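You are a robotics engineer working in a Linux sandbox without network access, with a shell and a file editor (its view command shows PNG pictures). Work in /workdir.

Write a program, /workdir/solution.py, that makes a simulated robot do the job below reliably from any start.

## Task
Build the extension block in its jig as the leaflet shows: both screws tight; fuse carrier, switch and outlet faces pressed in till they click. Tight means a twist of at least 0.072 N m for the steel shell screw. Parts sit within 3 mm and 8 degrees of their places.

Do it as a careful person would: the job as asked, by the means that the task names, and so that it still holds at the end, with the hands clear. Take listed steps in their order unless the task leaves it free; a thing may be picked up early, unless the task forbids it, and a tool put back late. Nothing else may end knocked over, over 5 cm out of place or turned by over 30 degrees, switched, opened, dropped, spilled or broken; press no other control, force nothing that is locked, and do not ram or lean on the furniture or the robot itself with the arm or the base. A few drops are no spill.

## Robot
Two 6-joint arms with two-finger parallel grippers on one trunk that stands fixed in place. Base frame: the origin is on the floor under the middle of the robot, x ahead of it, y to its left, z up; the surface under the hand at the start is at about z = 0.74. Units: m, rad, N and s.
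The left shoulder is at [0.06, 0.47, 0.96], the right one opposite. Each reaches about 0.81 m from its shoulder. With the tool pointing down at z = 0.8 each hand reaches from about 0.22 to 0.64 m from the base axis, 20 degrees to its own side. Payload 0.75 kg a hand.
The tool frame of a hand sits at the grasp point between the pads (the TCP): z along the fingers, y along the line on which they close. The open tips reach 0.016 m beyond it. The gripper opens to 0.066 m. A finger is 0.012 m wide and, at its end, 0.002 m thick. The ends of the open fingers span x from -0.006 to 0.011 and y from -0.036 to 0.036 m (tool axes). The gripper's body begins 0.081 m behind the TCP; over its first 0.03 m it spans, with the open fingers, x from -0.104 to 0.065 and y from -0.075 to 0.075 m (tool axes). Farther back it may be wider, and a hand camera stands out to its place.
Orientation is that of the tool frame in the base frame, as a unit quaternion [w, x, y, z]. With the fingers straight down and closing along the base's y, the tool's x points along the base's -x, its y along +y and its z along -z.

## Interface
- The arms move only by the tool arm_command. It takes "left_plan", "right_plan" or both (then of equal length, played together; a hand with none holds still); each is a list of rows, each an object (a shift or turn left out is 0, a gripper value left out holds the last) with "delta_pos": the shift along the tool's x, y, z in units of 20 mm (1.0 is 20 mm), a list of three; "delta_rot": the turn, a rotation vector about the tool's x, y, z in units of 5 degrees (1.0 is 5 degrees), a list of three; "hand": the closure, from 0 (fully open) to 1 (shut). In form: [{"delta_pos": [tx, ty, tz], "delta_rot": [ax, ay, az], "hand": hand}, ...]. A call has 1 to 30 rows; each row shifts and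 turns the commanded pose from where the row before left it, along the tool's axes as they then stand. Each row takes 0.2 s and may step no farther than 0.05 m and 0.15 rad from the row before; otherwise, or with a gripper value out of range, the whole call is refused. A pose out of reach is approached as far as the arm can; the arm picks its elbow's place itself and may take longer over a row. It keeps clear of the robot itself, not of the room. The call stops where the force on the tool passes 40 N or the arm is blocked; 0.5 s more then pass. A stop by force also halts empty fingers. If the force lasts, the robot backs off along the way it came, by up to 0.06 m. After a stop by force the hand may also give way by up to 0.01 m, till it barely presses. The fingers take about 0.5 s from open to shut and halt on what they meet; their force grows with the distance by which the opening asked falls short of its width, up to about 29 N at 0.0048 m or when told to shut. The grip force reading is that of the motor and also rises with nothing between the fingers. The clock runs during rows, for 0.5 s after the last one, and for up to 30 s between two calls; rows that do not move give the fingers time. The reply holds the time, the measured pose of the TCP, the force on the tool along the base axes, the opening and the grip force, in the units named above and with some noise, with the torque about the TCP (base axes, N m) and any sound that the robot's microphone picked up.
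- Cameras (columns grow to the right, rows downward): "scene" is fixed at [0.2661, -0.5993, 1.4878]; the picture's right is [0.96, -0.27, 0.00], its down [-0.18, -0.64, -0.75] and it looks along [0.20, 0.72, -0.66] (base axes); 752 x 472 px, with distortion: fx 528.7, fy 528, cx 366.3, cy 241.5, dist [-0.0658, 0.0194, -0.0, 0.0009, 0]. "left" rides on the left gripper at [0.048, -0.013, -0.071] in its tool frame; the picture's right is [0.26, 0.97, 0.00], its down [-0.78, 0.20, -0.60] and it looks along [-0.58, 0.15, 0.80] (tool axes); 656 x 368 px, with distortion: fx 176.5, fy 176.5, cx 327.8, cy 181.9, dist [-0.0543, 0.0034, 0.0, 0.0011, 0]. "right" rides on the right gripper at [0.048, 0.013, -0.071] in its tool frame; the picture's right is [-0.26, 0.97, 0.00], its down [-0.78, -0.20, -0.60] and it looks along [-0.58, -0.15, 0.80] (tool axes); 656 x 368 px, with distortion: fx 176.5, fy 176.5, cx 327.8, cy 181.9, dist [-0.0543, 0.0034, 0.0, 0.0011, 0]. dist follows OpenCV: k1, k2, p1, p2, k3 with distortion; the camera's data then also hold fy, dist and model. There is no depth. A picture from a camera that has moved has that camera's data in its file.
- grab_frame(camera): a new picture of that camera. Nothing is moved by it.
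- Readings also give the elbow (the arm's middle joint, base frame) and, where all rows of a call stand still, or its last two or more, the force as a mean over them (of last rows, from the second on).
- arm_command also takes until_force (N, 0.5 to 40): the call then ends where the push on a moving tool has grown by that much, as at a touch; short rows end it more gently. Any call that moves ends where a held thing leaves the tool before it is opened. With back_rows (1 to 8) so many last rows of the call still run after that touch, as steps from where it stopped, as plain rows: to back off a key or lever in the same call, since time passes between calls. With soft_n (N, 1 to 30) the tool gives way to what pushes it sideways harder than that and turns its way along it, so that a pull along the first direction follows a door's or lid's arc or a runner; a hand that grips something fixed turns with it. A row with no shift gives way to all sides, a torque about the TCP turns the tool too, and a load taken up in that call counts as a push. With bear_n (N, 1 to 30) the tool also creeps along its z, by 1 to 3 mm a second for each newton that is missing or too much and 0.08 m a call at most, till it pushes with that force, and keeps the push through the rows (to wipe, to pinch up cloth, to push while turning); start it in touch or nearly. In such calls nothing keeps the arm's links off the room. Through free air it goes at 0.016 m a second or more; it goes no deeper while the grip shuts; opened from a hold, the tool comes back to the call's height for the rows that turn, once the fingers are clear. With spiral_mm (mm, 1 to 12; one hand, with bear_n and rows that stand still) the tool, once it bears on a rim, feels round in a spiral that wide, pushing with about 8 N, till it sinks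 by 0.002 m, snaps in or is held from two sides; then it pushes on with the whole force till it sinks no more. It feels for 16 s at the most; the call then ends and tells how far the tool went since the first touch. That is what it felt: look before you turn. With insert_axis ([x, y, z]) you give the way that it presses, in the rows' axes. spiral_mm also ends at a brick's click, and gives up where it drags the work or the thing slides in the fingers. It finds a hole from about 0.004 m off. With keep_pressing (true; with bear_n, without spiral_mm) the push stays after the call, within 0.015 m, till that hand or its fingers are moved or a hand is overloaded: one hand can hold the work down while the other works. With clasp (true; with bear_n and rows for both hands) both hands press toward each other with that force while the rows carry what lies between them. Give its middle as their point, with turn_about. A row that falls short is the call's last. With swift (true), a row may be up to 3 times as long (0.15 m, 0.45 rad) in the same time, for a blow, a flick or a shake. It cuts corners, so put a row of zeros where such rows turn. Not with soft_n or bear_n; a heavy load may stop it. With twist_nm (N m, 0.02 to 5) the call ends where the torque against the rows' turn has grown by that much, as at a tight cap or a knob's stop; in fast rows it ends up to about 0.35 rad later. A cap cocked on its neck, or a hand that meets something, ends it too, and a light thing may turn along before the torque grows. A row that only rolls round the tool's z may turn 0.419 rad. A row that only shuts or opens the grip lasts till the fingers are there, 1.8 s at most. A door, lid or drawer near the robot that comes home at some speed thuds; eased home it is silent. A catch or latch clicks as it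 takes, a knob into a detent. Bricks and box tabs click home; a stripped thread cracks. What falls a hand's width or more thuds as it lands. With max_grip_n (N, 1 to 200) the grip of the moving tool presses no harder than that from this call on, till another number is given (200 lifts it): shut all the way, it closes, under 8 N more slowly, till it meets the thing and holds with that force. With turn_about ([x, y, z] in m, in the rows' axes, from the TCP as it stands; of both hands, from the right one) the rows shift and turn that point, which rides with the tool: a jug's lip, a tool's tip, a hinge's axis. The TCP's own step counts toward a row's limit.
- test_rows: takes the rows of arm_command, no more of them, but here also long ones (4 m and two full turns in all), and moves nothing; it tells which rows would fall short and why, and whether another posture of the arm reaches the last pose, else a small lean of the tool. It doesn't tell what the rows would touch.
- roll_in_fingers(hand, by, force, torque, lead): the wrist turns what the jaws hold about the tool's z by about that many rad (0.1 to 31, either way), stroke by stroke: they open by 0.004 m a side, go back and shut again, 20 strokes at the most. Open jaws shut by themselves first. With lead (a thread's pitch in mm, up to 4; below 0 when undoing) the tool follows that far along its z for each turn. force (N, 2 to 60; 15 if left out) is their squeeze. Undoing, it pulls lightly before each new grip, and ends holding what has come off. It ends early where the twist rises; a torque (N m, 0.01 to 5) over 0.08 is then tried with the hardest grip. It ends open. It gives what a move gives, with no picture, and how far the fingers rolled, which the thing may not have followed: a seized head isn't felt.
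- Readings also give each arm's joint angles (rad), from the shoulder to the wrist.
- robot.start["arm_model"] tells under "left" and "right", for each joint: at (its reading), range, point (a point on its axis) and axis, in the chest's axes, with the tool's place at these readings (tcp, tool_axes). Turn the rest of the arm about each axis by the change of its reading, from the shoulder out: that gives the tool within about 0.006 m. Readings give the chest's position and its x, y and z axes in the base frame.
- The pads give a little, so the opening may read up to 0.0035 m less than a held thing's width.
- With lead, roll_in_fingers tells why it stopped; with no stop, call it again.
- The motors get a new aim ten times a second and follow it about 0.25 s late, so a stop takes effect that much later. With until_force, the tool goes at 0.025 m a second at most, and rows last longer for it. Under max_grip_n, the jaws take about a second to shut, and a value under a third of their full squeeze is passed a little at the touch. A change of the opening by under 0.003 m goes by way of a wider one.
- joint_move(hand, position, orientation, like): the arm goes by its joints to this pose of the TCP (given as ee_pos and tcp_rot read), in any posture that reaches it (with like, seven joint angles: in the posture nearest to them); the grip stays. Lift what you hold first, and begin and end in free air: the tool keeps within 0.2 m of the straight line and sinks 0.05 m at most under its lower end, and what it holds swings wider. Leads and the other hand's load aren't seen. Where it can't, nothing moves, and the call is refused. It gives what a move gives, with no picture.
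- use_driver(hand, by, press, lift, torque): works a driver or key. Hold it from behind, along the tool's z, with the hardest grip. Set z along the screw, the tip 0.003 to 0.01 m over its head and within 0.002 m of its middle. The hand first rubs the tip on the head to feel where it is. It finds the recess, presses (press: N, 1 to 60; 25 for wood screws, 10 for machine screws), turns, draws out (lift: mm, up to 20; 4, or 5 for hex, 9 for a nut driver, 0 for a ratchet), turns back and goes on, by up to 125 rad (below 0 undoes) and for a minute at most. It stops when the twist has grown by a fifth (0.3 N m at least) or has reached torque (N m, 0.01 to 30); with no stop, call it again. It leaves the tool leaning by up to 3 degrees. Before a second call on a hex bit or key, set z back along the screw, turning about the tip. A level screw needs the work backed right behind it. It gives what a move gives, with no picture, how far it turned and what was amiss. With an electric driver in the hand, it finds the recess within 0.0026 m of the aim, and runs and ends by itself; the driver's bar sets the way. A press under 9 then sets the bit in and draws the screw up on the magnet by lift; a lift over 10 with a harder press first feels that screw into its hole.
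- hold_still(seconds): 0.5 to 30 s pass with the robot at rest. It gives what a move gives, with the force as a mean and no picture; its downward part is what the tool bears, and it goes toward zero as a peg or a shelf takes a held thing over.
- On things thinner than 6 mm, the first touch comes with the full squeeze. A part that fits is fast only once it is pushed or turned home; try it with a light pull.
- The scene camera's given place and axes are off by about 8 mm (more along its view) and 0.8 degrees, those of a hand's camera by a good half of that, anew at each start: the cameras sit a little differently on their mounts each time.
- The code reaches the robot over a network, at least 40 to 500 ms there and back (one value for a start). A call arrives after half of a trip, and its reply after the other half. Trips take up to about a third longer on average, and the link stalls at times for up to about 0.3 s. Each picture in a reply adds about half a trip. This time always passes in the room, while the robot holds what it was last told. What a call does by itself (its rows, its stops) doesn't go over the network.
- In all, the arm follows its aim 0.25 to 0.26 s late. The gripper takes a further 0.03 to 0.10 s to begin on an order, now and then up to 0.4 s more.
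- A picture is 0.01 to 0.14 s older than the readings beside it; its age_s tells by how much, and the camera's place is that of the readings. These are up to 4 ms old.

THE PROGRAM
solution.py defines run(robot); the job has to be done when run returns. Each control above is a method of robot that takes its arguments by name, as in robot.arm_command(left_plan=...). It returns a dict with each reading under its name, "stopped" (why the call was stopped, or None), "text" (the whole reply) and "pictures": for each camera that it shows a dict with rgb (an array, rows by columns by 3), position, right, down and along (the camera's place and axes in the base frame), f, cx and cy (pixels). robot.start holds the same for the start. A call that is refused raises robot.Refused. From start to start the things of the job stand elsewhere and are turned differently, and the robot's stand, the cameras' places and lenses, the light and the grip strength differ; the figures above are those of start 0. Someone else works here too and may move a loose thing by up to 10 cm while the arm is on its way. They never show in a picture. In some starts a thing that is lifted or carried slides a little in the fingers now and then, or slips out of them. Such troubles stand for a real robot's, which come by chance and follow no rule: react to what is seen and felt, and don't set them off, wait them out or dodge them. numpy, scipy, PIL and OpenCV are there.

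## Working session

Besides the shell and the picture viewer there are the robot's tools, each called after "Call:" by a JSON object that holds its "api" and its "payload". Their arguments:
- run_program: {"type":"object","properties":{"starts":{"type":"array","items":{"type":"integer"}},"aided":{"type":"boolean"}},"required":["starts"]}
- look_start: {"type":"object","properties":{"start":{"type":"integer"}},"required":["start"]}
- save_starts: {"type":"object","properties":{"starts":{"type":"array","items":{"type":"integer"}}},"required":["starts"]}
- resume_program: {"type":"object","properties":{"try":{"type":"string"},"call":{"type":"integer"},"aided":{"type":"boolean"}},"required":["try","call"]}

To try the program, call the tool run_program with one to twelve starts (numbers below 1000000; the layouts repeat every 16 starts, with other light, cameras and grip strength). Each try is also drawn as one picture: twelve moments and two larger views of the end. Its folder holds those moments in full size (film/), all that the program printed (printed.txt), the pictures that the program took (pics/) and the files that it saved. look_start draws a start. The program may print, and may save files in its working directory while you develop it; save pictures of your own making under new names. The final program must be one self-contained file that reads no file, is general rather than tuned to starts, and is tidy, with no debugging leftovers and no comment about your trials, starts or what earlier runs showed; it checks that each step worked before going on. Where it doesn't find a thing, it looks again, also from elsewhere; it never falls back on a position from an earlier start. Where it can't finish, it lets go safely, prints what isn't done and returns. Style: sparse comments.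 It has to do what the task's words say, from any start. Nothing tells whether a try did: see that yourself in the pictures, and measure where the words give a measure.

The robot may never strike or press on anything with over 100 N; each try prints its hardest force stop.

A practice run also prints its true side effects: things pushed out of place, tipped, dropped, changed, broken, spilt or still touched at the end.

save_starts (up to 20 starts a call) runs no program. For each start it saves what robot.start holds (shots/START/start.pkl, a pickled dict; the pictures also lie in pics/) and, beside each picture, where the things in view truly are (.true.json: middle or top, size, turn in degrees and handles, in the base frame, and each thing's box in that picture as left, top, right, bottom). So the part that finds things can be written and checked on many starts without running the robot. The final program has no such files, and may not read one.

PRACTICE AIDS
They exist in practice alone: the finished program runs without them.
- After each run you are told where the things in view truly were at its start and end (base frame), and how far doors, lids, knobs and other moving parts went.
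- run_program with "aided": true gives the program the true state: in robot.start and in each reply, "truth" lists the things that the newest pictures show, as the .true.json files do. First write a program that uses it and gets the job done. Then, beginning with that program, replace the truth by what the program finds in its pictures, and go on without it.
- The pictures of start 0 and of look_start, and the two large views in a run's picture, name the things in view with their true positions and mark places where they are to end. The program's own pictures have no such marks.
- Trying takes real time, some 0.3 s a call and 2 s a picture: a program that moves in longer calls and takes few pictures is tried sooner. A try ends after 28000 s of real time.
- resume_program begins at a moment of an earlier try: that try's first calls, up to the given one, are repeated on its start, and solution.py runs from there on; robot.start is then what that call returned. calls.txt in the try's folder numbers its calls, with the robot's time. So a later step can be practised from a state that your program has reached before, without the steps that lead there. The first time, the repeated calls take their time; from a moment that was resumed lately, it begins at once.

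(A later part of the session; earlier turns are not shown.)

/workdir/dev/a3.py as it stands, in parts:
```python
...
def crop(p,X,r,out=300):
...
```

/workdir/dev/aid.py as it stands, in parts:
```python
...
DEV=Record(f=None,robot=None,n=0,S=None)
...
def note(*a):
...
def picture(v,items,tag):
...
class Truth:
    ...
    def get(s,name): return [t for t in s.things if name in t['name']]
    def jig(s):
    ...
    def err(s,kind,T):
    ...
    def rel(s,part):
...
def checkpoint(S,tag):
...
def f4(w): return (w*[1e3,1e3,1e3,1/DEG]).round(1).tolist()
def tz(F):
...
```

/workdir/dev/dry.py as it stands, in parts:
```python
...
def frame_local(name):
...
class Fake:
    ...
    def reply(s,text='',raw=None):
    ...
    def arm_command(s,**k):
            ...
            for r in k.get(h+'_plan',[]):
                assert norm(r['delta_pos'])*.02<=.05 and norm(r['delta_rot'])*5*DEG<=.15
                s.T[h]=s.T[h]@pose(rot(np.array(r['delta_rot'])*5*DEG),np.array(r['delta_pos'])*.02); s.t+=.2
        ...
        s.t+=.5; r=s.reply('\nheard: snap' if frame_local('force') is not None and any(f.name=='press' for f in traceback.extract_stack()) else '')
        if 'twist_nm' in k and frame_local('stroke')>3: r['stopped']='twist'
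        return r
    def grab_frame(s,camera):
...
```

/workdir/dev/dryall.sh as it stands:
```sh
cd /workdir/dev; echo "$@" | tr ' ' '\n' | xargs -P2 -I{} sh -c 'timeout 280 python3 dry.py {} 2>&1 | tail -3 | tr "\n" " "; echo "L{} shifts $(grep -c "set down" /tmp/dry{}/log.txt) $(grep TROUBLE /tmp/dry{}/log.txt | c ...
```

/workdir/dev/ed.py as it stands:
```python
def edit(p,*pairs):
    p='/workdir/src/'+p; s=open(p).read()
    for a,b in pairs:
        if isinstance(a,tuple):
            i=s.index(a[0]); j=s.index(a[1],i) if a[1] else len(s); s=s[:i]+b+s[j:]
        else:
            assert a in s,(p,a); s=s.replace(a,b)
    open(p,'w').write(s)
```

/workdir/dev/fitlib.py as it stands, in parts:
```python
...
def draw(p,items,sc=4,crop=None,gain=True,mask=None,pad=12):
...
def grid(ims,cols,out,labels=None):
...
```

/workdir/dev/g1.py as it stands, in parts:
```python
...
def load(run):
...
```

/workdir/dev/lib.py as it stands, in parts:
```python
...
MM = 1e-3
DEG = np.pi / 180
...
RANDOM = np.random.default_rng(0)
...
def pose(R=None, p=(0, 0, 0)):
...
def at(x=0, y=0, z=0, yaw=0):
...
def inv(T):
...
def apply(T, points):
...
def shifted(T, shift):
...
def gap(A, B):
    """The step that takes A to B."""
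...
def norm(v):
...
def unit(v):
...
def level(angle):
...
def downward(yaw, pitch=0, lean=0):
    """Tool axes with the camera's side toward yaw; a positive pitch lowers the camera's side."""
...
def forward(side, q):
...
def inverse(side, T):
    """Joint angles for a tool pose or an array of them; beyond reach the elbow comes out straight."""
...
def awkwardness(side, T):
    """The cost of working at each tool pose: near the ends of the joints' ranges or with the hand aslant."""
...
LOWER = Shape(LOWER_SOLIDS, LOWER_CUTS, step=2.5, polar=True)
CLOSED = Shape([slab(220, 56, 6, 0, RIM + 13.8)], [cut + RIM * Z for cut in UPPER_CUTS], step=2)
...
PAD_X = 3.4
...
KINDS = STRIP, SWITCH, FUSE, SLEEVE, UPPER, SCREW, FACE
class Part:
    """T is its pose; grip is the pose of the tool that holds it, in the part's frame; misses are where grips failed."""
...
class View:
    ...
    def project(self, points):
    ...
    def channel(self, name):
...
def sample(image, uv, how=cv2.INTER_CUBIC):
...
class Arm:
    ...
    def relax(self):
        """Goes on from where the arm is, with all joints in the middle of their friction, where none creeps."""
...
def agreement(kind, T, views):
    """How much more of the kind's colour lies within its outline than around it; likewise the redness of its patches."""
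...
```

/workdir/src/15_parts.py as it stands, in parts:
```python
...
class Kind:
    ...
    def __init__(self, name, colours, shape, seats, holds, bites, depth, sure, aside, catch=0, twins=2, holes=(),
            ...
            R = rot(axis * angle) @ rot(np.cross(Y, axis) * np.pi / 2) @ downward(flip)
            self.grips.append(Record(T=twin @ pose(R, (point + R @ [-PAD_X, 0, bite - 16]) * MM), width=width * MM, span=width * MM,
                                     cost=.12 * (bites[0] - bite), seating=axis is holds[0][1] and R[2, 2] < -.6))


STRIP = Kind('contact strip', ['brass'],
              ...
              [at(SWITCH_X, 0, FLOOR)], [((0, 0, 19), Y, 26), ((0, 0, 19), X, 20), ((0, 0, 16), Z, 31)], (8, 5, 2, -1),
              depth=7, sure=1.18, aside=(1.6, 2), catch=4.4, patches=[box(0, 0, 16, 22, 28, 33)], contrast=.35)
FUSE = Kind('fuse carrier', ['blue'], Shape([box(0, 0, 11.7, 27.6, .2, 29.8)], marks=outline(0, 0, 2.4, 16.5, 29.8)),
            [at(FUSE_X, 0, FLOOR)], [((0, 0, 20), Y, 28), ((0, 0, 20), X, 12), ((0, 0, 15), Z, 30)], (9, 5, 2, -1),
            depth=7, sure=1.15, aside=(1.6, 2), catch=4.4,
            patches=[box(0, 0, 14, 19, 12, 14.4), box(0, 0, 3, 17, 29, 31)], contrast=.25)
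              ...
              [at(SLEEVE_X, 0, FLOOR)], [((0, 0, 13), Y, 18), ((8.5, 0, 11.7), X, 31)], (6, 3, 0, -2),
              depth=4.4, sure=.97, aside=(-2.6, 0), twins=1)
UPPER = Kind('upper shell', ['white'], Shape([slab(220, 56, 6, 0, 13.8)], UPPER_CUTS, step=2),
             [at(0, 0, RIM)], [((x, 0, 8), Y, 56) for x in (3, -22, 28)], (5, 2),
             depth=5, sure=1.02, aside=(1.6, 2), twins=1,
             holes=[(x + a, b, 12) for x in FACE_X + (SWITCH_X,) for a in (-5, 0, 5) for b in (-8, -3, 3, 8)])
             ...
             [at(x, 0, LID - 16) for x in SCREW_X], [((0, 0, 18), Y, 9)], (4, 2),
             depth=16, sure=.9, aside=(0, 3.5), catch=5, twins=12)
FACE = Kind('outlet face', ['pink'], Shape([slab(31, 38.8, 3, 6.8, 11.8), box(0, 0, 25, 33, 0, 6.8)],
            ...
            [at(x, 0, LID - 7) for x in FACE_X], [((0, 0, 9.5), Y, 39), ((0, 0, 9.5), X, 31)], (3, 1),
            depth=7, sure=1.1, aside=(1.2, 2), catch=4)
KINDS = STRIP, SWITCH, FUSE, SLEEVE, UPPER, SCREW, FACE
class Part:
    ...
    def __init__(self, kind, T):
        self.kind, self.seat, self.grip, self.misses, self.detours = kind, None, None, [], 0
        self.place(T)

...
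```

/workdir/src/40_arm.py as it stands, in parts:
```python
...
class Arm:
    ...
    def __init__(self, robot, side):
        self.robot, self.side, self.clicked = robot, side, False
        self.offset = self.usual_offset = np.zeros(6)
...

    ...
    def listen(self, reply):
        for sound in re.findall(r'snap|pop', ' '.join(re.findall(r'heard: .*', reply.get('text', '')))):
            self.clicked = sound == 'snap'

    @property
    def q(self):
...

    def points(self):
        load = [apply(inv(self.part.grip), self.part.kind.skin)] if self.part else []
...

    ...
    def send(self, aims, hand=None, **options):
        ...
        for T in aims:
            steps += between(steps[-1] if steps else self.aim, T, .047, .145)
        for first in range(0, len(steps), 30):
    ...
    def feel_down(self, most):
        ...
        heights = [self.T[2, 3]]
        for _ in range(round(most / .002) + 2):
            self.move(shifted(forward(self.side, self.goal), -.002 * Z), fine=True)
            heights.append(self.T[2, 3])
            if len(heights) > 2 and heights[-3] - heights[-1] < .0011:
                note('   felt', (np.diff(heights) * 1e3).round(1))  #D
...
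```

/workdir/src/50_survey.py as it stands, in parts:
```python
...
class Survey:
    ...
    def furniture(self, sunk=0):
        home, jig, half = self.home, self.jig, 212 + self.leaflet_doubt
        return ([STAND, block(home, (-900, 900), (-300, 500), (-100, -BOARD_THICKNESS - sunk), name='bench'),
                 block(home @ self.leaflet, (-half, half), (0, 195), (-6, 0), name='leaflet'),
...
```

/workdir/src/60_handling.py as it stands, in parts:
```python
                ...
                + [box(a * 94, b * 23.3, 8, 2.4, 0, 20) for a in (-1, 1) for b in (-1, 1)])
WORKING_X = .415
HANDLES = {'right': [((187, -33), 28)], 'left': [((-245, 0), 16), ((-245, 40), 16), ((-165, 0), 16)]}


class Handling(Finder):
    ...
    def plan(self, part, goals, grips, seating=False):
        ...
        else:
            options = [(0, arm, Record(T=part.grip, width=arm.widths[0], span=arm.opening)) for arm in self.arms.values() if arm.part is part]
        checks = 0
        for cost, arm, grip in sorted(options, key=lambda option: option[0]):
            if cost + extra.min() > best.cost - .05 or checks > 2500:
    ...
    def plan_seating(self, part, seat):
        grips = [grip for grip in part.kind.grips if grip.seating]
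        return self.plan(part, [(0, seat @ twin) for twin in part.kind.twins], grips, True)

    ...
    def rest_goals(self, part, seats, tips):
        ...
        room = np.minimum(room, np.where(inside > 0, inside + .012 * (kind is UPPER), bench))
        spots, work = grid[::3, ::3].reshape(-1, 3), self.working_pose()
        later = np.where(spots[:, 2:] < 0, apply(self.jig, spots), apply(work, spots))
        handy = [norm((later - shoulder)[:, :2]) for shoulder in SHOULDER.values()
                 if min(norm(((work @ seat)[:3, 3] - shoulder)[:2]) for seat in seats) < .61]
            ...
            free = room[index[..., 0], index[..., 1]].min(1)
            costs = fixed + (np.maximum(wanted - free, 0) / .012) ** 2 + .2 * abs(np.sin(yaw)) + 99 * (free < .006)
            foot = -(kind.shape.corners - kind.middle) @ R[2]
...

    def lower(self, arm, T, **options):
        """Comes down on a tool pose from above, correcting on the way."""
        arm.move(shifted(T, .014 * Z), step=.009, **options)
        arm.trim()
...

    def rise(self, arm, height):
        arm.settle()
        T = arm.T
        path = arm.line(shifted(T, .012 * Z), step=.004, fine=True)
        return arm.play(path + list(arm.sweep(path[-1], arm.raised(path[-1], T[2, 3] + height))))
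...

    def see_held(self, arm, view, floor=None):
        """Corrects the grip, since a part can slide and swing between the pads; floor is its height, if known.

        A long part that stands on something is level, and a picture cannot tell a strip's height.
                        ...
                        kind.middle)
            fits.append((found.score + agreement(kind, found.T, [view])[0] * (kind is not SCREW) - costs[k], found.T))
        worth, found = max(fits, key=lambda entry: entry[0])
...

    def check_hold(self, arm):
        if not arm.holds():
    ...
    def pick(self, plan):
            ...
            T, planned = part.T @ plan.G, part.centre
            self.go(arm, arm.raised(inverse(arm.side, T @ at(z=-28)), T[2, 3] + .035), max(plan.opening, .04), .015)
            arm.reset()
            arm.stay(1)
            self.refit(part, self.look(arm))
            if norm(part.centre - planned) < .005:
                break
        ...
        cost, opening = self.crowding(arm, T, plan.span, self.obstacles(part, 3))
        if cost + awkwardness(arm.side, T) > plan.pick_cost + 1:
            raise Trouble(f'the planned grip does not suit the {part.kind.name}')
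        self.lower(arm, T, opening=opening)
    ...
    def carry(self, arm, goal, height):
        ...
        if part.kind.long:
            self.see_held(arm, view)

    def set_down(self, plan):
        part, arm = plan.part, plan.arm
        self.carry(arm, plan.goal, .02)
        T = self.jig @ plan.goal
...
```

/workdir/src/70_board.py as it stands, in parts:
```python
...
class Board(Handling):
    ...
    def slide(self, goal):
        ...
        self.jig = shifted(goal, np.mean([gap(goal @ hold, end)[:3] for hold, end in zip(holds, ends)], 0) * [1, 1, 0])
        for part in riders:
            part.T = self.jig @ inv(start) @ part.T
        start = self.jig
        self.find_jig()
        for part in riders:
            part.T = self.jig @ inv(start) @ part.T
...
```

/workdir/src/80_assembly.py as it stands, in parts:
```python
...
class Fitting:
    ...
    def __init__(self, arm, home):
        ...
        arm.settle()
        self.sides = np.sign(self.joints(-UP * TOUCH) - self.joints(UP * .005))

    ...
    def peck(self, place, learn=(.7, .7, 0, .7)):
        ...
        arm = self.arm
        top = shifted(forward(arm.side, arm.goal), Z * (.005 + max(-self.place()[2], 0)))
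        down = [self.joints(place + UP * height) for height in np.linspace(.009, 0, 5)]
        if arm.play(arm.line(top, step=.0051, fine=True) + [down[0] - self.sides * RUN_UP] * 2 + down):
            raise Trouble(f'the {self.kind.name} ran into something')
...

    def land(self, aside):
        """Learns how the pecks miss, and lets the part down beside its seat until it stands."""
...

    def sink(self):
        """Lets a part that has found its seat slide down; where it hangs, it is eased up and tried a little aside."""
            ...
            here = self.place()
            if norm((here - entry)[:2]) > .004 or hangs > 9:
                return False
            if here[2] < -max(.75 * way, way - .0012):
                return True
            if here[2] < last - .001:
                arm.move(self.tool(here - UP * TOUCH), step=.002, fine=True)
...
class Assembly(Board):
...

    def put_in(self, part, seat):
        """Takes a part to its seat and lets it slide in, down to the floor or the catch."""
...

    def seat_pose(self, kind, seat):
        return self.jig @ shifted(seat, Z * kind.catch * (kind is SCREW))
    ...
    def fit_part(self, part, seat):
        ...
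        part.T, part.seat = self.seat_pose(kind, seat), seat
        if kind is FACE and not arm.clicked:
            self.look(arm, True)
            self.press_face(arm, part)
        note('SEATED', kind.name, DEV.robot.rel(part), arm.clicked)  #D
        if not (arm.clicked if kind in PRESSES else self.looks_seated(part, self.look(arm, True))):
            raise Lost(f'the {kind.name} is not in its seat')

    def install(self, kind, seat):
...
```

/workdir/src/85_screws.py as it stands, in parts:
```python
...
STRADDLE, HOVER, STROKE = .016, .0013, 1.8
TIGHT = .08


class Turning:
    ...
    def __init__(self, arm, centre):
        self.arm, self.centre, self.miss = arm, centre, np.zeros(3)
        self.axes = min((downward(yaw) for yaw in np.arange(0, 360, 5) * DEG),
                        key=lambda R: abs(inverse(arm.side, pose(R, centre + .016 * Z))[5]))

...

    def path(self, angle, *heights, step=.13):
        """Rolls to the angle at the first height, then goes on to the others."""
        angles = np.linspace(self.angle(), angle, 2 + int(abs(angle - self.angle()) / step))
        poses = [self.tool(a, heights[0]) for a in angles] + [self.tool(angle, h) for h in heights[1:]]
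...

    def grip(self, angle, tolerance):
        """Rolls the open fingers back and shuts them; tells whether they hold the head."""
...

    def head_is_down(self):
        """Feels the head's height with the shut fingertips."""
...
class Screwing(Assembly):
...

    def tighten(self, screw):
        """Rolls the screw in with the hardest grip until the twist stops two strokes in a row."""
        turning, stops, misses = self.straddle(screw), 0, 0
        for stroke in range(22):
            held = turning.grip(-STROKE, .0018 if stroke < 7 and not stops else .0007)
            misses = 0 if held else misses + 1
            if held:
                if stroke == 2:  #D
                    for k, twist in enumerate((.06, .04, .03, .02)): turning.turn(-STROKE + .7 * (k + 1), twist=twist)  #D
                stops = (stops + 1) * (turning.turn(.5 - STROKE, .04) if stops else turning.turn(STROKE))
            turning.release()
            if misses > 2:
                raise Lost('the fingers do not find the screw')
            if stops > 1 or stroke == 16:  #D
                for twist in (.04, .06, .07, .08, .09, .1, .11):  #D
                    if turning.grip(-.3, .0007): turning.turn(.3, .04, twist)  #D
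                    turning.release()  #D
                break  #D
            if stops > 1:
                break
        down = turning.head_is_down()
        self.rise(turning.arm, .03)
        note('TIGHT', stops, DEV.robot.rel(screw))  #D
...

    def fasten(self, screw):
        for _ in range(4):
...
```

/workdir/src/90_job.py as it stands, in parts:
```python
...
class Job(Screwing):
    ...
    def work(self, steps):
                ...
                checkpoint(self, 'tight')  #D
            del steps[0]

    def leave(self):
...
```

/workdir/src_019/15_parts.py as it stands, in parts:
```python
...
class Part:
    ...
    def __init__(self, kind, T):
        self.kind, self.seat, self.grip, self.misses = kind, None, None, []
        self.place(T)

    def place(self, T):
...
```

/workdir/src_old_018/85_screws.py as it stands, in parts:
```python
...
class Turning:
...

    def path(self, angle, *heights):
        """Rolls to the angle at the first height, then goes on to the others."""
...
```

```bash
cd /workdir/dev; cat > s3.py <<'E'
"s3.py RUN call...: profile of the foot's contrast along the tool's x"
from show import *
ims=[];lab=[]
for a in sys.argv[1:]:
    if '_' in a: run=a; continue
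    v,items=getview(run,int(a)); v.board=None; v.cache={}
    d=pickle.load(open(f'/workdir/runs/{run}/dbg/{int(a):04d}_look.pkl','rb'))[0]
    T=v.tool@inv(d['held'][1]); foot=T[:3,3].copy(); foot[2]=v.jig[2,3]+.030
    ahead=unit(np.cross(v.tool[:3,1],Z)); ahead*=np.sign(ahead@(v.T[:3,3]-foot))
    steps=np.arange(-5,5.1,.25)*MM
    eye=v.T[:3,3]-foot; arc=np.array([level(np.arctan2(eye[1],eye[0])+x) for x in np.linspace(-1.1,1.1,9)])
    pts=foot+steps[:,None,None]*ahead+arc*.0021; uv=v.project(pts); tang=unit(v.project(pts+np.cross(Z,arc)*1e-4)-uv); n=tang[...,::-1]*[1,-1]; n*=np.sign(((v.project(pts+arc*1e-4)-uv)*n).sum(-1))[...,None]
    im=v.channel('log'); c=sample(im,uv+n)-sample(im,uv-n); c=np.maximum(c,0); s=(c/(c+.08)).mean(1)
    k=(s-(steps/.008)**2).argmax(); print(run,a,steps[k]*1e3,(s[::2]*100).round().astype(int))
    u=v.project(apply(T,np.array([[0,0,.006]])))[0].round().astype(int); r=26; crop=[u[0]-r,u[1]-r,u[0]+r,u[1]+r]
    im=draw(v,[],300,crop,flip=False)
    for kk,col in((20,(0,255,0)),(k,(0,0,255))):
        for p in uv[kk]: cv2.circle(im,tuple((((p-crop[:2])+.5)*300/52).round().astype(int).tolist()),1,col,-1)
    ims.append(im); lab.append(run[9:]+':'+a)
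grid(ims,4,labels=lab)
E
python3 s3.py 016_start5 418 480 018_start5 95 170 020_start5 462 020_start9 463 547
```

```text
016_start5 418 0.0 [ 2  0  0  3 13 21 30 32 40 53 59 52 48 37 24 14  9  7  5  4  3]
016_start5 480 0.0 [ 0  0 13 26 34 21 15 16 28 48 60 47 27 27 31 27 19 12 12 16 14]
018_start5 95 -2.0 [ 0  3  3  0 20 37 50 40 22 32 36 34 32 40 42 48 47 39 26 14  9]
018_start5 170 -0.75 [ 0  0  4 16 24 15 25 47 74 76 65 41 33 33 31 24 18 19 18 14  8]
020_start5 462 -1.25 [ 0  0  3  4  6  0 18 28 24 13 14 15 14 16 23 28 29 27 19 12  5]
020_start9 463 1.25 [29 26 20 12  6  6 23 34 39 47 51 60 67 67 61 52 39 29 24 21 23]
020_start9 547 -1.25 [69 72 74 73 71 69 69 69 68 62 56 52 47 47 49 49 50 48 46 43 40]
```

View /workdir/v/a.png

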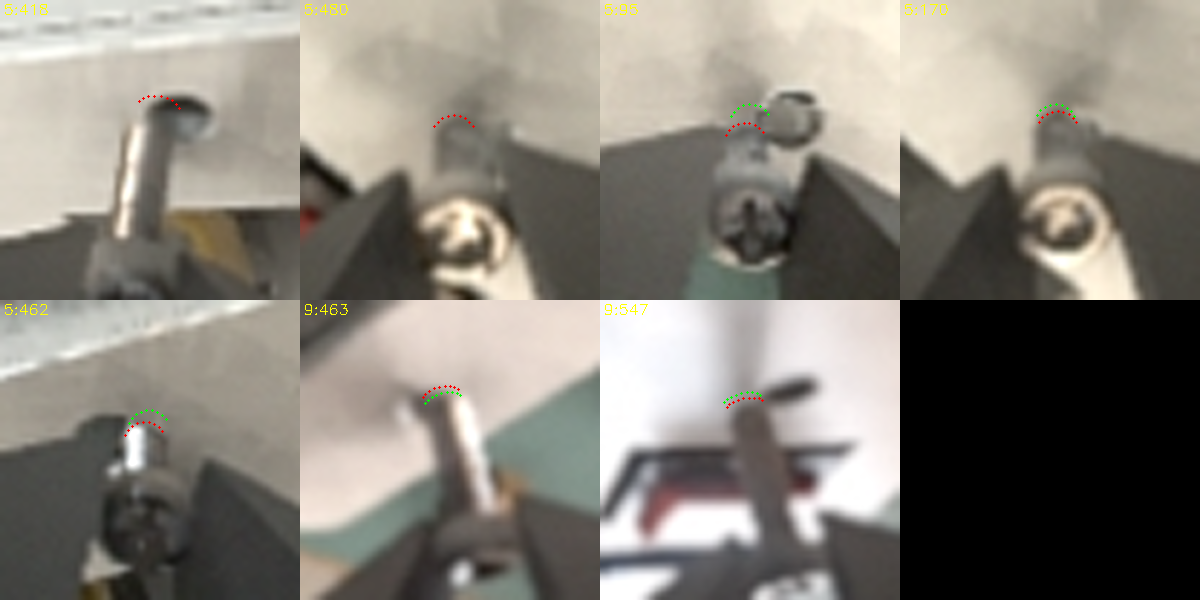

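```bash
cd /workdir; cp -r src src_020; cd dev; cat > /tmp/e1.py <<'E'
from ed import edit
edit('15_parts.py',
 ("depth=7, sure=1.18, aside=(1.6, 2)","depth=7, sure=1.18, aside=(2.6, 3)"),
 ("depth=7, sure=1.15, aside=(1.6, 2)","depth=7, sure=1.15, aside=(2.6, 3)"),
 ("aside=(-2.6, 0)","aside=(-3, 0)"),
 ("for x in (3, -22, 28)], (5, 2),\n             depth=5, sure=1.02, aside=(1.6, 2)","for x in (3, -22, 28)], (5, 2, 0),\n             depth=5, sure=1.02, aside=(2.2, 2.4)"),
 ("depth=16, sure=.9, aside=(0, 3.5)","depth=16, sure=.9, aside=(5, 0)"),
 ("aside=(1.2, 2), catch=4)","aside=(2, 3), catch=4)"),
 ("self.kind, self.seat, self.grip, self.misses, self.detours = kind, None, None, [], 0\n","self.kind, self.seat, self.grip, self.misses = kind, None, None, []\n        self.detours = self.replans = 0\n"),
 ("""            self.grips.append(Record(T=twin @ pose(R, (point + R @ [-PAD_X, 0, bite - 16]) * MM), width=width * MM, span=width * MM,
                                     cost=.12 * (bites[0] - bite), seating=axis is holds[0][1] and R[2, 2] < -.6))
""","""            self.grips.append(Record(T=twin @ pose(R, (point + R @ [-PAD_X, 0, bite - 16]) * MM),
                                     width=width * MM, span=width * MM, cost=.12 * (bites[0] - bite),
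                                     seating=axis is holds[0][1] and R[2, 2] < -.6))
"""))
edit('40_arm.py',
 ("self.robot, self.side, self.clicked = robot, side, False","self.robot, self.side, self.clicked, self.popped = robot, side, False, False"),
 ("            self.clicked = sound == 'snap'\n","            self.clicked = sound == 'snap'\n            self.popped |= sound == 'pop'\n"),
 ("T, .047, .145)","T, .047, .43 if options.get('swift') else .145)"),
 ("if len(heights) > 2 and","if len(heights) > 3 and"),
 ("range(round(most / .002) + 2)","range(round(most / .002) + 3)"))
edit('50_survey.py',("(-900, 900), (-300, 500)","(-900, 900), (-600, 500)"))
edit('60_handling.py',
 ("WORKING_X = .415\n","WORKING_X = .415\nTRAIL = .07  # the share of the board's way by which loose parts slip back on it\n"),
 ("""        spots, work = grid[::3, ::3].reshape(-1, 3), self.working_pose()
""","""        spots, work = grid[::3, ::3].reshape(-1, 3), self.working_pose()
        room = np.minimum(room, np.roll(room, -round(TRAIL * norm(gap(self.jig, work)[:3]) / cell), 1))
"""),
 ("99 * (free < .006)","99 * (free < .008)"),
 (("        arm.move(shifted(T, .014 * Z), step=.009, **options)","    def rise("),"""        arm.move(shifted(T, .019 * Z), step=.009, **options)
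        for height in .013, .006, 0:
            arm.trim()
            arm.move(shifted(T, height * Z), step=.0024, fine=True)
            note('   lower', (gap(shifted(T, height * Z), arm.T)[:3] * 1e3).round(1))  #D

"""),
 ('''    def see_held(self, arm, view, floor=None):
        """Corrects the grip, since a part can slide and swing between the pads; floor is its height, if known.
''','''    def see_held(self, arm, view, floor=None):
        """Fits the held part, which can slide and swing between the pads; floor is its height, if known.
'''),
 (("            fits.append((found.score + agreement(kind, found.T, [view])[0] * (kind is not SCREW)","    def check_hold"),"""            found.worth = found.score + agreement(kind, found.T, [view])[0] - costs[k]
            fits.append(found)
        found = best_of(fits)  #D
        note('  held', kind.name, found.worth, (gap(inv(view.tool) @ T, inv(view.tool) @ found.T) * [1e3, 1e3, 1e3, 57, 57, 57]).round(1), DEV.robot.err(kind, found.T))  #D
        picture(view, [(kind.shape, found.T)], 'held')  #D
        return best_of(fits)

"""),
 ("""        if cost + awkwardness(arm.side, T) > plan.pick_cost + 1:
""","""        if cost + awkwardness(arm.side, T) > plan.pick_cost + 1 + .7 * part.replans:
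            part.replans += 1
"""),
 ("""        arm.settle()
        arm.shut(plan.width, plan.span)
""","""        if norm(gap(T, arm.T)[:3]) > .005:
            raise Lost(f'the fingers did not get around the {part.kind.name}')
        arm.settle()
        arm.shut(plan.width, plan.span)
"""),
 ("            self.see_held(arm, view)\n","            arm.holds_at(self.see_held(arm, view).T)\n"),
 ("self.carry(arm, plan.goal, .02)","self.carry(arm, plan.goal, .026)"),
 ("""            self.go(arm, arm.raised(inverse(arm.side, T @ at(z=-28)), T[2, 3] + .035), max(plan.opening, .04), .015)
            arm.reset()
            arm.stay(1)
            self.refit(part, self.look(arm))
""","""            self.go(arm, arm.raised(inverse(arm.side, T @ at(z=-28)), T[2, 3] + .035), max(plan.opening, .04), .015)
            self.refit(part, self.take_bearings(arm))
"""),
 ("""    def lower(self, arm, T, **options):""","""    def take_bearings(self, arm, exact=False):
        arm.reset()
        arm.stay(1)
        return self.look(arm, exact)

    def lower(self, arm, T, **options):"""),
 ("""        grips = [grip for grip in part.kind.grips if grip.seating]
""","""        \"\"\"A screw's foot is only in view with the camera's side level or a little lowered.\"\"\"
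        grips = [copy.copy(grip) for grip in part.kind.grips if grip.seating]
        for grip in grips:
            grip.cost += 2.5 * max(grip.T[2, 0], 0) * (part.kind is SCREW)
"""),
 ("""            options = [(0, arm, Record(T=part.grip, width=arm.widths[0], span=arm.opening)) for arm in self.arms.values() if arm.part is part]
""","""            options = [(0, arm, Record(T=part.grip, width=arm.widths[0], span=arm.opening))
                       for arm in self.arms.values() if arm.part is part]
"""))
edit('40_arm.py',("    def points(self):","""    def holds_at(self, T):
        \"\"\"Takes note of where the newest picture shows the held part.\"\"\"
        self.part.T, self.part.grip = T, inv(T) @ self.view().tool

    def points(self):"""))
edit('70_board.py',
 ("""            arm.reset()
            arm.stay(1)
            self.look(arm)
""","""            self.take_bearings(arm)
"""),
 ("""        for part in riders:
            part.T = self.jig @ inv(start) @ part.T
        start = self.jig
""","""        for part in riders:
            trail = TRAIL * (part.seat is None and part.kind not in (STRIP, SCREW))
            part.T = shifted(self.jig @ inv(start) @ part.T, trail * gap(self.jig, start)[:3])
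        start = self.jig
"""))
edit('80_assembly.py',
 ("""        top = shifted(forward(arm.side, arm.goal), Z * (.005 + max(-self.place()[2], 0)))
""","""        top = forward(arm.side, arm.goal)
        top[2, 3] = max(top[2, 3] + .005, self.tool(UP * .004)[2, 3])
        up = arm.line(top, step=.0051, fine=True)
"""),
 ("arm.play(arm.line(top, step=.0051, fine=True) + [down[0]","arm.play(up + up[-1:] + [down[0]"),
 (("    def land(self, aside):","    def sink(self):"),'''    def snapped(self):
        return self.arm.clicked and self.kind in PRESSES

    def land(self, side):
        """Learns how the pecks miss, and lets the part down beside its seat until it stands."""
        aside = self.kind.aside * [1, side, 0, 0]
        if self.kind is SCREW:
            aside[:2] = aside[0] * unit(self.axes[:, 0])
        self.miss = np.zeros(4)
        for height in .011, .009:
            self.peck(aside + UP * height, learn=(.75, .75, .4, .75))
        for _ in range(4):
            if norm((self.peck(aside + UP * .002) - aside)[:2]) < .0014 or self.snapped():
                break
        if not self.arm.feel_down(.008 + self.kind.depth):
            raise Trouble(f'the {self.kind.name} found no rim')
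        if self.kind.long:
            self.arm.stay(2, force=-3 * Z)
        note('   landed', f4(self.place()), tz(self))  #D

    def edge_in(self):
        """A strip is led in by its ribs, but one end stays on a stop; it is edged along until that end drops."""
        arm = self.arm
        entry = here = self.place()
        for step in range(1, 7):
            if here[2] < max(-.0052, min(entry[2] - .0022, -.0042)) or abs(here[1]) > .0028:
                break
            aside = entry[1] if here[2] < -.0015 else .0009 * (-1) ** step
            spot = np.array([entry[0] - .0013 * step, aside, here[2], entry[3]])
            arm.move(self.tool(spot + UP * .002), self.tool(spot), step=.0015, fine=True)
            arm.move(self.tool(spot - UP * .002), step=.001, force=-3.5 * Z, fine=True)
            here = self.place()
            note('   edge', f4(here), tz(self))  #D
        return here[2] < max(-.0045, min(entry[2] - .0022, -.002)) and abs(here[1]) < .003

    def possible_seats(self, doubt):
        return RANDOM.standard_t(5, (700, 2)) * doubt * (.0007, .0004) @ self.axes.T

    def foot_odds(self, view, seats):
        """For each possible seat, how clearly the picture shows a screw's foot where it would then have to be."""
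        feet = apply(self.rim, np.c_[self.place()[:2] - seats, np.zeros(len(seats))])[:, None]
        eye = view.T[:3, 3] - self.rim[:3, 3]
        arc = np.array([level(np.arctan2(eye[1], eye[0]) + angle) for angle in np.linspace(-1.1, 1.1, 9)])
        inner, outer = (sample(view.channel('log'), view.project(feet + arc * radius)) for radius in (.0013, .0029))
        contrast = np.maximum(outer - inner, 0)
        return np.exp(5 * (contrast / (contrast + .08)).mean(1))

    def seek(self, pecks, seats, odds):
        """Pecks wherever the seat is likeliest, given the misses so far; a peck slides a little outward on the rim."""
        out = (level(self.arm.q[0]) @ self.rim[:3, :3])[:2]
        reach = np.array([out / .55, out[::-1] * [-1, 1] / .32]).T / MM

        def cover(spots):
            return np.exp(-.5 * norm((seats - spots[..., None, :]) @ reach) ** 2)

        covers = cover(seats)
        note('  seats', (odds @ seats / odds.sum() * 1e3).round(1), 'at', f4(self.place()), tz(self))  #D
        for read in self.tried:
            odds *= 1 - .5 * cover(self.place(read)[:2] - out * .0005)
        for k in range(pecks):
            spot = seats[np.argmax(covers @ odds)] + out * .0005
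            landed = self.peck(np.r_[spot, -TOUCH, RANDOM.normal() * .002 * (k > 1)])
            if landed[2] < -.0012 or self.snapped():
                return self.sink()
            if landed[2] > .0015:
                return False
            odds *= 1 - .85 * cover(landed[:2] - out * .0005)
            self.tried.append(self.arm.read_pose)

'''),
 ("""            if norm((here - entry)[:2]) > .004 or hangs > 9:
                return False
            if here[2] < -max(.75 * way, way - .0012):
                return True
""","""            astray = norm((here - entry)[:2]) > .004 or hangs > 8
            if astray or self.snapped() or here[2] < -max(.75 * way, way - .0012):
                return self.snapped() or not astray
"""),
 ("""        self.sides = np.sign(""","""        self.axes = (inv(self.rim) @ arm.T)[:2, :2]
        self.sides = np.sign("""),
 (("    def put_in(self, part, seat):","    def seat_pose("),'''    def dropped_in(self, fitting, view):
        """Whether the landed part has met its seat already; if not, it is now known to stand on the rim."""
        arm, kind, here, rim = fitting.arm, fitting.kind, fitting.place(), fitting.rim[2, 3]
        if fitting.snapped() or kind is SCREW and here[2] < -.004:
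            return True
        if kind is SCREW:
            arm.holds_at(shifted(arm.part.T, -here[2] * Z))
            return False
        found = on_rim = self.see_held(arm, view, rim)
        if here[2] < -.0014 and norm(here[:2]) < .004:
            sunk = self.see_held(arm, view, rim + np.clip(here[2], -kind.depth, kind.catch - kind.depth))
            if norm(gap(fitting.rim, sunk.T)[:2]) < .0025:
                found = best_of([on_rim, sunk])
        arm.holds_at(found.T)
        return found is not on_rim

    def put_in(self, part, seat):
        """Takes a part to its seat and lets it slide in, down to the floor or the catch."""
        plan = self.fetch(part, seat)
        arm, kind = plan.arm, part.kind
        self.carry(arm, plan.goal, kind.depth + .014)
        checkpoint(self, 'carried')  #D
        fitting, arm.clicked = Fitting(arm, self.jig @ plan.goal), False
        for pecks, doubt, side in (10, 1, 1), (14, 1.5, -1), (18, 2, 1):
            fitting.land(side)
            self.check_hold(arm)
            if kind is STRIP:
                if fitting.edge_in():
                    return fitting
                fitting.peck(UP * .011, learn=0)
                arm.holds_at(self.see_held(arm, self.look(arm, True)).T)
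                continue
            view = self.look(arm, True, True)
            if self.dropped_in(fitting, view):
                if fitting.sink():
                    return fitting
                continue
            if part.T[2, 2] < np.cos(9 * DEG):
                break
            seats = fitting.possible_seats(doubt * (1.7 if kind is SCREW else 1))
            if fitting.seek(pecks, seats, fitting.foot_odds(view, seats) if kind is SCREW else np.ones(len(seats))):
                return fitting
        raise Trouble(f'the {kind.name} does not go in')

    def press_top(self, part):
        """Presses on a part in its seat with the shut fingertips; tells whether it clicked."""
        top, obstacles = apply(part.T, part.kind.high * Z), self.obstacles(part)
        poses = [pose(R, top - R @ TIPS) for yaw in range(0, 360, 15) for pitch in (0, 10, 20, 30)
                 for R in [downward(yaw * DEG, pitch * DEG)]]
        options = sorted(((awkwardness(arm.side, T) + .1 * norm(inverse(arm.side, T) - arm.q), arm, T)
                          for arm in self.arms.values() for T in poses), key=lambda option: option[0])
        _, arm, T = min(options[:20], key=lambda option: option[0] + self.crowding(
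            option[1], shifted(option[2], .006 * Z), 0, obstacles, (0,))[0])
        self.go(arm, arm.raised(inverse(arm.side, T), T[2, 3] + .03), 0, .012)
        self.take_bearings(arm, True)
        arm.clicked = False
        self.lower(arm, shifted(T, .005 * Z))
        for force in 4, 7, 10, 14, 18:
            if not arm.clicked:
                arm.move(T, step=.001, force=-Z * force, fine=True)
                note('  top', force, (gap(T, arm.T)[:3] * 1e3).round(1), DEV.robot.rel(part), arm.clicked)  #D
        self.rise(arm, .03)
        return arm.clicked

    def press_again(self):
        """After a pop, one of the parts that had clicked in may be loose."""
        if any(arm.popped for arm in self.arms.values()):
            for part in self.parts:
                if part.kind in PRESSES and part.seat is not None:
                    self.press_top(part)
        for arm in self.arms.values():
            arm.popped = False

'''),
 ("""        if kind is FACE and not arm.clicked:
            self.look(arm, True)
            self.press_face(arm, part)
        note('SEATED', kind.name, DEV.robot.rel(part), arm.clicked)  #D
        if not (arm.clicked if kind in PRESSES else self.looks_seated(part, self.look(arm, True))):
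            raise Lost(f'the {kind.name} is not in its seat')
""","""        seated = arm.clicked or self.press_top(part) if kind in PRESSES else self.looks_seated(part, self.look(arm, True))
        note('SEATED', kind.name, DEV.robot.rel(part), seated)  #D
        if not seated:
            raise Lost(f'the {kind.name} is not in its seat')
"""))
edit('90_job.py',("            del steps[0]\n","            self.press_again()\n            del steps[0]\n"))
E
python3 /tmp/e1.py 2>&1 | tail -3 || true; PYTHONPATH=. python3 /tmp/e1.py; grep -h -E "IN outlet|  top |press .*|SEATED outlet" ../runs/020_start5/log.txt | tail -22 | cut -c1-120
```

```text
  File "/tmp/e1.py", line 1, in <module>
    from ed import edit
ModuleNotFoundError: No module named 'ed'
[232 492s c75]    press 4 [-1.7, -0.5, -6.3, 0.1] true z -6 c [-1, 1, -7] t 0 False
[267 557s c77]    press 2 [0.1, -0.6, -7.4, 0.3] true z -6 c [-1, 0, -7] t 0 False
[268 559s c77]    press 4 [0.3, -0.4, -7.5, 0.3] true z -6 c [-1, 0, -7] t 0 False
[304 618s c80]    press 4 [-0.1, -0.2, -6.5, -0.0] true z -7 c [-1, 0, -6] t 1 True
[367 738s c85]    press 4 [-0.2, -0.3, -7.2, 0.1] true z -7 c [0, 0, -7] t 0 True
[401 800s c86]    press 1 [0.4, -0.4, -5.0, -0.3] true z -4 c [-1, 0, -4] t 1 False
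[402 802s c86]    press 3 [0.7, -0.2, -5.1, -0.5] true z -4 c [0, 0, -4] t 1 False
[435 858s c89]    press 2 [0.2, 1.3, -6.0, 0.1] true z -5 c [0, 0, -5] t 1 False
[436 860s c89]    press 4 [0.2, 1.4, -6.3, 0.1] true z -5 c [0, 0, -5] t 0 False
[466 906s c90]    press 1 [0.8, 0.6, -11.6, -0.1] true z -11 c [0, 1, -11] t 0 False
[467 907s c90]    press 3 [1.0, 0.8, -11.7, -0.1] true z -11 c [0, 1, -11] t 0 False
[529 1023s c93]    press 1 [-1.8, 0.4, -11.0, 0.0] true z -11 c [-1, 0, -10] t 12 False
[530 1024s c93]    press 3 [-2.1, 0.1, -11.2, 0.3] true z -11 c [-1, 0, -10] t 12 False
[874 2059s c101] IN outlet face [-0.1, -1.0, -4.7, 0.3] true z -5 c [-1, 0, -5] t 0
[875 2061s c101]    press 3 [-0.2, -1.0, -5.9, 0.3] true z -6 c [-1, 0, -6] t 0 True
[878 2066s c101] SEATED outlet face true [-72.   0.  30.] yaw 180 tilt 0 z [24, 36] True
[908 2113s c103] IN outlet face [-0.7, -0.8, -4.1, 0.1] true z -4 c [-1, 0, -4] t 0
[909 2114s c103]    press 3 [-0.3, -0.5, -6.0, 0.0] true z -6 c [-1, 0, -6] t 0 True
[912 2119s c103] SEATED outlet face true [-38.   0.  30.] yaw 180 tilt 0 z [24, 36] True
[970 2239s c114] IN outlet face [-0.8, -1.2, -4.9, -0.3] true z -5 c [-2, 0, -5] t 0
[971 2241s c114]    press 3 [-0.3, -0.6, -6.1, -0.1] true z -6 c [-1, 0, -6] t 0 True
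[974 2246s c114] SEATED outlet face true [-4.  0. 30.] yaw 0 tilt 0 z [24, 36] True
```

```bash
cd /workdir/dev; cat > /tmp/e2.py <<'E'
from ed import edit
edit('80_assembly.py',
 ("shifted(arm.part.T, -here[2] * Z)","shifted(view.tool @ inv(arm.part.grip), -here[2] * Z)"),
 ("""            if landed[2] < -.0012 or self.snapped():
                return self.sink()
            if landed[2] > .0015:
                return False
""","""            if (landed[2] < -.0012 or self.snapped()) and self.sink():
                return True
            dips += landed[2] < -.0012
            if landed[2] > .0015 or dips > 1:
                return False
"""),("        covers = cover(seats)\n","        covers, dips = cover(seats), 0\n"))
edit('85_screws.py',
 ("TIGHT = .08\n","TIGHT = .072\n"),
 ("        self.arm, self.centre, self.miss = arm, centre, np.zeros(3)\n","        self.arm, self.centre, self.miss = arm, centre, np.zeros(3)\n        self.pace = {}\n"),
 ("    def path(self, angle, *heights, step=.13):","    def path(self, angle, *heights):"),
 ("2 + int(abs(angle - self.angle()) / step))","2 + int(abs(angle - self.angle()) / (.33 if self.pace else .13)))"),
 (("    def grip(self, angle, tolerance):","    def head_is_down"),'''    def grip(self, tolerance):
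        """Rolls the open fingers back and shuts them; tells whether they hold the head."""
        for _ in range(5):
            self.arm.play(self.path(-STROKE, .005, .004, .003, .002, HOVER), **self.pace)
            off = self.tips() - HOVER * Z
            self.miss += np.clip(off, -.003, .003) * .7
            note('   regrip', (off * 1e3).round(1))  #D
            if -.0009 < off[2] < tolerance and norm(off) < .003:
                break
        self.arm.shut(HEAD_WIDTH, rows=4)
        return self.arm.holds(.002)

    def stroke(self, tolerance=.0007):
        """Turns the head with the hardest grip; returns the wrist's torque at the end, its friction included."""
        arm = self.arm
        for _ in range(3):
            twist = None
            if self.grip(tolerance):
                arm.play(self.path(STROKE, HOVER), force=-1.5 * Z, **self.pace)
                twist = arm.reply[arm.side + '_torque'][2]
                w, tips = arm.width * 1e3, (self.tips() * 1e3).round(1)  #D
                arm.stay(4, force=-1.5 * Z)  #D
                note('  turn', bool(self.pace), 'w', w, 'tq', twist, arm.reply[arm.side + '_torque'][2], arm.reply[arm.side + '_grip_force'], tips, DEV.robot.rel(self.part))  #D
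            arm.stay(3, opening=STRADDLE, force=-2 * Z)
            if twist is not None:
                return twist
        raise Lost('the fingers do not find the screw')

    def axial(self):  #D
        arm = self.arm  #D
        arm.play(self.path(0, .003, .009, .008, .007, .006, .0052)); arm.shut(HEAD_WIDTH)  #D
        for force in 0, 6, 12, 17, 22, 26, 30:  #D
            stop = arm.stay(4, force=-force * Z)  #D
            note('  axial', force, arm.reply[arm.side + '_ft_force'], arm.width * 1e3, (self.tips() * 1e3).round(1), DEV.robot.rel(self.part))  #D
            if stop or self.tips()[2] < .0005 or arm.width < .006 or abs(arm.reply[arm.side + '_ft_force'][2]) > 33: break  #D
        arm.relax(); arm.stay(2); arm.stay(3, opening=STRADDLE)  #D

'''),
 ("""        arm.reset()
        arm.stay(1)
        self.look(arm, True)
""","""        self.take_bearings(arm, True)
"""),
 (("    def tighten(self, screw):","    def fasten("),'''    def tighten(self, screw):
        """Rolls the screw in until its head is down, and on until the hardest grip slips on it."""
        turning = self.straddle(screw)
        if screw.seat is SCREW.seats[0]: turning.axial()  #D
        else: turning.pace = {'swift': True}  #D
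        free = np.median([turning.stroke(.0018) for _ in range(7)])
        for _ in range(3):
            for _ in range(4):
                turning.stroke()
            if turning.head_is_down():
                break
        else:
            raise Trouble('the screw does not go down')
        twist = np.median([turning.stroke() for _ in range(3)]) - free
        note('TIGHT', free, twist, DEV.robot.rel(screw))  #D
        if not turning.pace:  #D
            turning.pace = {'swift': True}  #D
            [turning.stroke() for _ in range(2)]  #D
        self.rise(turning.arm, .03)
        screw.T = self.jig @ screw.seat

'''))
E
PYTHONPATH=. python3 /tmp/e2.py; python3 build.py dev; cat > h9.py <<'E'
"rim against sunk hypothesis on recorded landings"
from show import *
import re,lib
lib.note=lambda *a:0; lib.picture=lambda *a:0; lib.DEV=Record(robot=Record(err=lambda *a:0))
for run in sys.argv[1:]:
    for l in open(f'/workdir/runs/{run}/log.txt'):
        if 'landed' in l: last=l
        if 'on rim' in l:
            c=int(l[1:].split()[0]); v,_=getview(run,c); v.board=None; v.cache={}; d=pickle.load(open(f'/workdir/runs/{run}/dbg/{c:04d}_look.pkl','rb'))[0]
            kind=[k for k in KINDS if k.name==d['held'][0]][0]
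            if kind is SCREW: continue
            S=Handling.__new__(Handling); S.jig=v.jig; S.shell=lambda:CLOSED if kind is FACE else LOWER
            p=Part(kind,np.eye(4)); p.grip=d['held'][1]; arm=v.arm=Record(part=p,mat_colour=None)
            st=pickle.load(open(sorted(glob.glob(f'/workdir/runs/{run}/state/*'))[0],'rb')); arm.mat_colour=st['arms'][v.side]['mat_colour']
            T=v.tool@inv(p.grip); seat=min((v.jig@s for s in kind.seats),key=lambda s:norm(gap(s,T)[:3])); rim=seat[2,3]+kind.depth
            a=S.see_held(arm,v,rim); b=S.see_held(arm,v,rim-min(kind.depth,.005))
            print(run[4:],c,kind.name,last.split('landed')[1].strip()[:50],f'rim {a.worth:.2f} sunk {b.worth:.2f}',(gap(seat,b.T)[:2]*1e3).round(1))
E
python3 h9.py 020_start5 020_start9 2>&1 | tail -20
```

```text
start5 301 switch [5.2, -0.5, -1.5, -0.3] true z 0 c [5, 0, 1] t 0 rim 0.90 sunk 0.99 [0.3 1.7]
start5 364 fuse carrier [3.4, 1.5, -0.8, -0.0] true z 0 c [4, 2, 0] t 1 rim 1.44 sunk 1.32 [-2.   3.5]
start5 397 cord sleeve [-2.9, 0.3, -5.8, -0.2] true z 1 c [-4, 2, 1] t 0 rim 1.08 sunk 0.97 [1.3 6. ]
start5 433 upper shell [1.5, 2.0, 0.2, -0.0] true z 1 c [2, 1, 1] t 1 rim 0.96 sunk 0.44 [ 3.2 -1. ]
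start5 871 outlet face [0.6, 2.4, -0.4, 0.2] true z 0 c [0, 4, 0] t 1 rim 1.39 sunk 1.11 [3.6 0.4]
start5 905 outlet face [1.1, 2.0, -0.7, 0.1] true z 0 c [0, 3, 0] t 0 rim 1.23 sunk 0.91 [3.  1.3]
start5 966 outlet face [2.4, 2.4, -0.1, -0.1] true z 0 c [2, 2, 0] t 0 rim 1.50 sunk 1.24 [ 2.7 -4.6]
start9 325 switch [0.8, 2.1, -0.8, -0.4] true z 0 c [-1, 2, 1] t 0 rim 1.10 sunk 1.00 [-2.7 -0.2]
start9 365 fuse carrier [-0.8, 1.9, 0.9, -0.1] true z -1 c [-1, 2, -1] t 0 rim 1.43 sunk 1.37 [ 1.6 -0.4]
start9 396 cord sleeve [-1.9, 1.0, 1.0, 0.0] true z 0 c [-3, 2, 1] t 1 rim 0.76 sunk 0.69 [1.4 5.3]
start9 431 upper shell [1.4, 2.1, 1.1, 0.0] true z 0 c [2, 2, 1] t 1 rim 1.10 sunk 0.66 [ 3.7 -2.9]
start9 901 outlet face [2.0, 1.8, 0.6, 0.0] true z -1 c [1, 2, 0] t 0 rim 1.41 sunk 1.09 [ 1.7 -1.8]
start9 933 outlet face [1.4, 1.9, 0.3, 0.2] true z 0 c [-1, 2, 0] t 0 rim 1.22 sunk 0.96 [1.7 1.3]
start9 981 outlet face [3.5, 3.5, -0.3, -0.2] true z 0 c [4, 3, 0] t 0 rim 1.36 sunk 1.16 [ 3.2 -1.1]
start9 1000 outlet face [3.8, -1.9, -0.1, -0.6] true z -1 c [5, -2, 0] t 1 rim 1.33 sunk 1.24 [-2.2 -2.7]
```

```bash
cd /workdir/dev; PYTHONPATH=. python3 - <<'E'
from ed import edit
edit('80_assembly.py',("if here[2] < -.0014 and norm(here[:2]) < .004:","if here[2] < (-.0014 if kind.long else -.0025) and norm(here[:2]) < .004:"))
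s=open('dry.py').read()
s=s.replace("        if 'twist_nm' in k and frame_local('stroke')>3: r['stopped']='twist'\n","        if any(f.name=='axial' for f in traceback.extract_stack()): r['text']+='\\nheard: pop'\n")
open('dry.py','w').write(s)
E
python3 build.py dev; time sh dryall.sh 3 11 0 10; grep -E "SKIP|END|  top 4" /tmp/dry3/log.txt /tmp/dry11/log.txt | cut -c1-200
```

```text
3 cpu 20 time 1611 calls 974 pics 116 L3 shifts 6  6 TROUBLE the contact strip does not go in  costs fuse carrier:3.86 switch:8.75 screw:3.57 
11 cpu 26 time 1920 calls 1199 pics 142 L11 shifts 10  12 TROUBLE the contact strip does not go in  costs cord sleeve:7.33 
0 cpu 27 time 1951 calls 1219 pics 150 L0 shifts 10  12 TROUBLE the contact strip does not go in  costs switch:8.18 switch:3.07 
10 cpu 25 time 1982 calls 1222 pics 153 L10 shifts 10  12 TROUBLE the contact strip does not go in  costs cord sleeve:3.42 outlet face:3.18 fuse carrier:7.18 
/tmp/dry3/log.txt:[444 709s c12] SKIPPED fit contact strip Skip() 
/tmp/dry3/log.txt:[758 1290s c17] SKIPPED tighten screw AssertionError() Traceback (most recent call last):
/tmp/dry3/log.txt:[769 1310s c17] SKIPPED tighten screw AssertionError() Traceback (most recent call last):
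/tmp/dry3/log.txt:[806 1364s c18]   top 4 [-2.1  2.7 -8.3] true [-172.  -93.    6.] yaw -23 tilt 0 z [0, 12] False
/tmp/dry3/log.txt:[821 1389s c18]   top 4 [-2.4 -2.6 -6.9] true [  61. -186.   -6.] yaw -2 tilt 90 z [-12, 0] False
/tmp/dry3/log.txt:[835 1401s c18]   top 4 [-2.4 -2.5 -6.4] true [288.  67.  -2.] yaw -66 tilt 90 z [-12, 8] False
/tmp/dry3/log.txt:[974 1611s c20] END 3 [-0.4  0.   0.   0.   0.   0. ]
/tmp/dry11/log.txt:[461 712s c15] SKIPPED fit contact strip Skip() 
/tmp/dry11/log.txt:[679 1038s c18] SKIPPED fit contact strip Skip() 
/tmp/dry11/log.txt:[987 1609s c23] SKIPPED tighten screw AssertionError() Traceback (most recent call last):
/tmp/dry11/log.txt:[998 1629s c23] SKIPPED tighten screw AssertionError() Traceback (most recent call last):
/tmp/dry11/log.txt:[1035 1683s c24]   top 4 [-2.4  2.4 -6.3] true [-120.  -77.    6.] yaw 41 tilt 0 z [0, 12] False
/tmp/dry11/log.txt:[1050 1697s c24]   top 4 [-2.2  2.7 -8.2] true [ 109. -154.   15.] yaw 181 tilt 0 z [0, 30] False
/tmp/dry11/log.txt:[1066 1718s c24]   top 4 [-2.5  2.9 -9.1] true [ 151. -201.    4.] yaw -38 tilt 0 z [-12, 20] False
/tmp/dry11/log.txt:[1199 1920s c26] END 4 [-0.2 -0.   0.   0.   0.   0. ]
real	0m51.240s
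user	1m37.664s
sys	0m0.772s
```

```bash
cd /workdir/dev; python3 - <<'E'
s=open('dry.py').read()
s=s.replace("norm(r['delta_rot'])*5*DEG<=.15","norm(r['delta_rot'])*5*DEG<=(.45 if k.get('swift') else .15)")
s=s.replace("    return True\nif __name__","    if sys._getframe(1).f_code.co_name=='land': s.move(shifted(s.T,-(.006 if s.part.kind is STRIP else .002)*Z))\n    return True\nif __name__")
open('dry.py','w').write(s)
E
time sh dryall.sh 0 1 2 3 4 5 6 7 8 9 10 11 12 13 14 15; grep -E "SKIP|Error" /tmp/dry*/log.txt | cut -c1-200; grep -h "set down upper" /tmp/dry*/log.txt | cut -c1-80
```

```text
1 cpu 13 time 1310 calls 777 pics 80 L1 shifts 4  costs 
0 cpu 21 time 1518 calls 894 pics 97 L0 shifts 8  costs switch:8.13 switch:3.13 
2 cpu 12 time 1323 calls 777 pics 77 L2 shifts 4  costs 
4 cpu 12 time 1254 calls 734 pics 73 L4 shifts 2  costs fuse carrier:3.05 
3 cpu 17 time 1432 calls 851 pics 89 L3 shifts 5  costs fuse carrier:3.86 switch:8.77 screw:3.57 
5 cpu 14 time 1360 calls 820 pics 83 L5 shifts 6  costs outlet face:7.44 
6 cpu 16 time 1483 calls 863 pics 89 L6 shifts 7  costs switch:5.72 
7 cpu 13 time 1290 calls 759 pics 78 L7 shifts 3  costs 
8 cpu 14 time 1373 calls 806 pics 82 L8 shifts 5  costs switch:3.69 screw:3.37 
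9 cpu 19 time 1324 calls 781 pics 81 L9 shifts 4  costs screw:3.37 screw:5.15 screw:3.31 
10 cpu 18 time 1529 calls 896 pics 100 L10 shifts 8  costs cord sleeve:3.42 outlet face:3.18 fuse carrier:7.18 
11 cpu 21 time 1460 calls 871 pics 89 L11 shifts 8  costs cord sleeve:7.33 
12 cpu 23 time 1526 calls 892 pics 95 L12 shifts 8  costs switch:7.18 switch:3.05 
13 cpu 16 time 1470 calls 860 pics 89 L13 shifts 7  costs fuse carrier:11.02 fuse carrier:12.26 fuse carrier:3.66 
14 cpu 12 time 1318 calls 759 pics 75 L14 shifts 3  costs 
15 cpu 14 time 1364 calls 819 pics 81 L15 shifts 6  costs 
[73 138s c5] set down upper shell [  15. -135.    0.] [-0. -0.  3.  0.  0.  0.] 
[144 234s c6] set down upper shell [ -15. -105.    0.] [0. 0. 3. 0. 0. 0.] 12
[123 192s c7] set down upper shell [   0. -105.    0.] [-0. -0.  3.  0.  0.  0.]
[77 164s c5] set down upper shell [   0. -105.    0.] [-0. -0.  3.  0.  0.  0.] 
[73 112s c3] set down upper shell [   0. -105.    0.] [-0. -0.  3.  0.  0.  0.] 
[70 145s c3] set down upper shell [   0. -105.    0.] [-0. -0.  3.  0.  0.  0.] 
[58 103s c3] set down upper shell [   0. -105.    0.] [0. 0. 3. 0. 0. 0.] 0
[82 139s c3] set down upper shell [ -15. -135.    0.] [-0. -0.  3.  0.  0.  0.] 
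real	2m16.041s
user	4m13.859s
sys	0m2.736s
```

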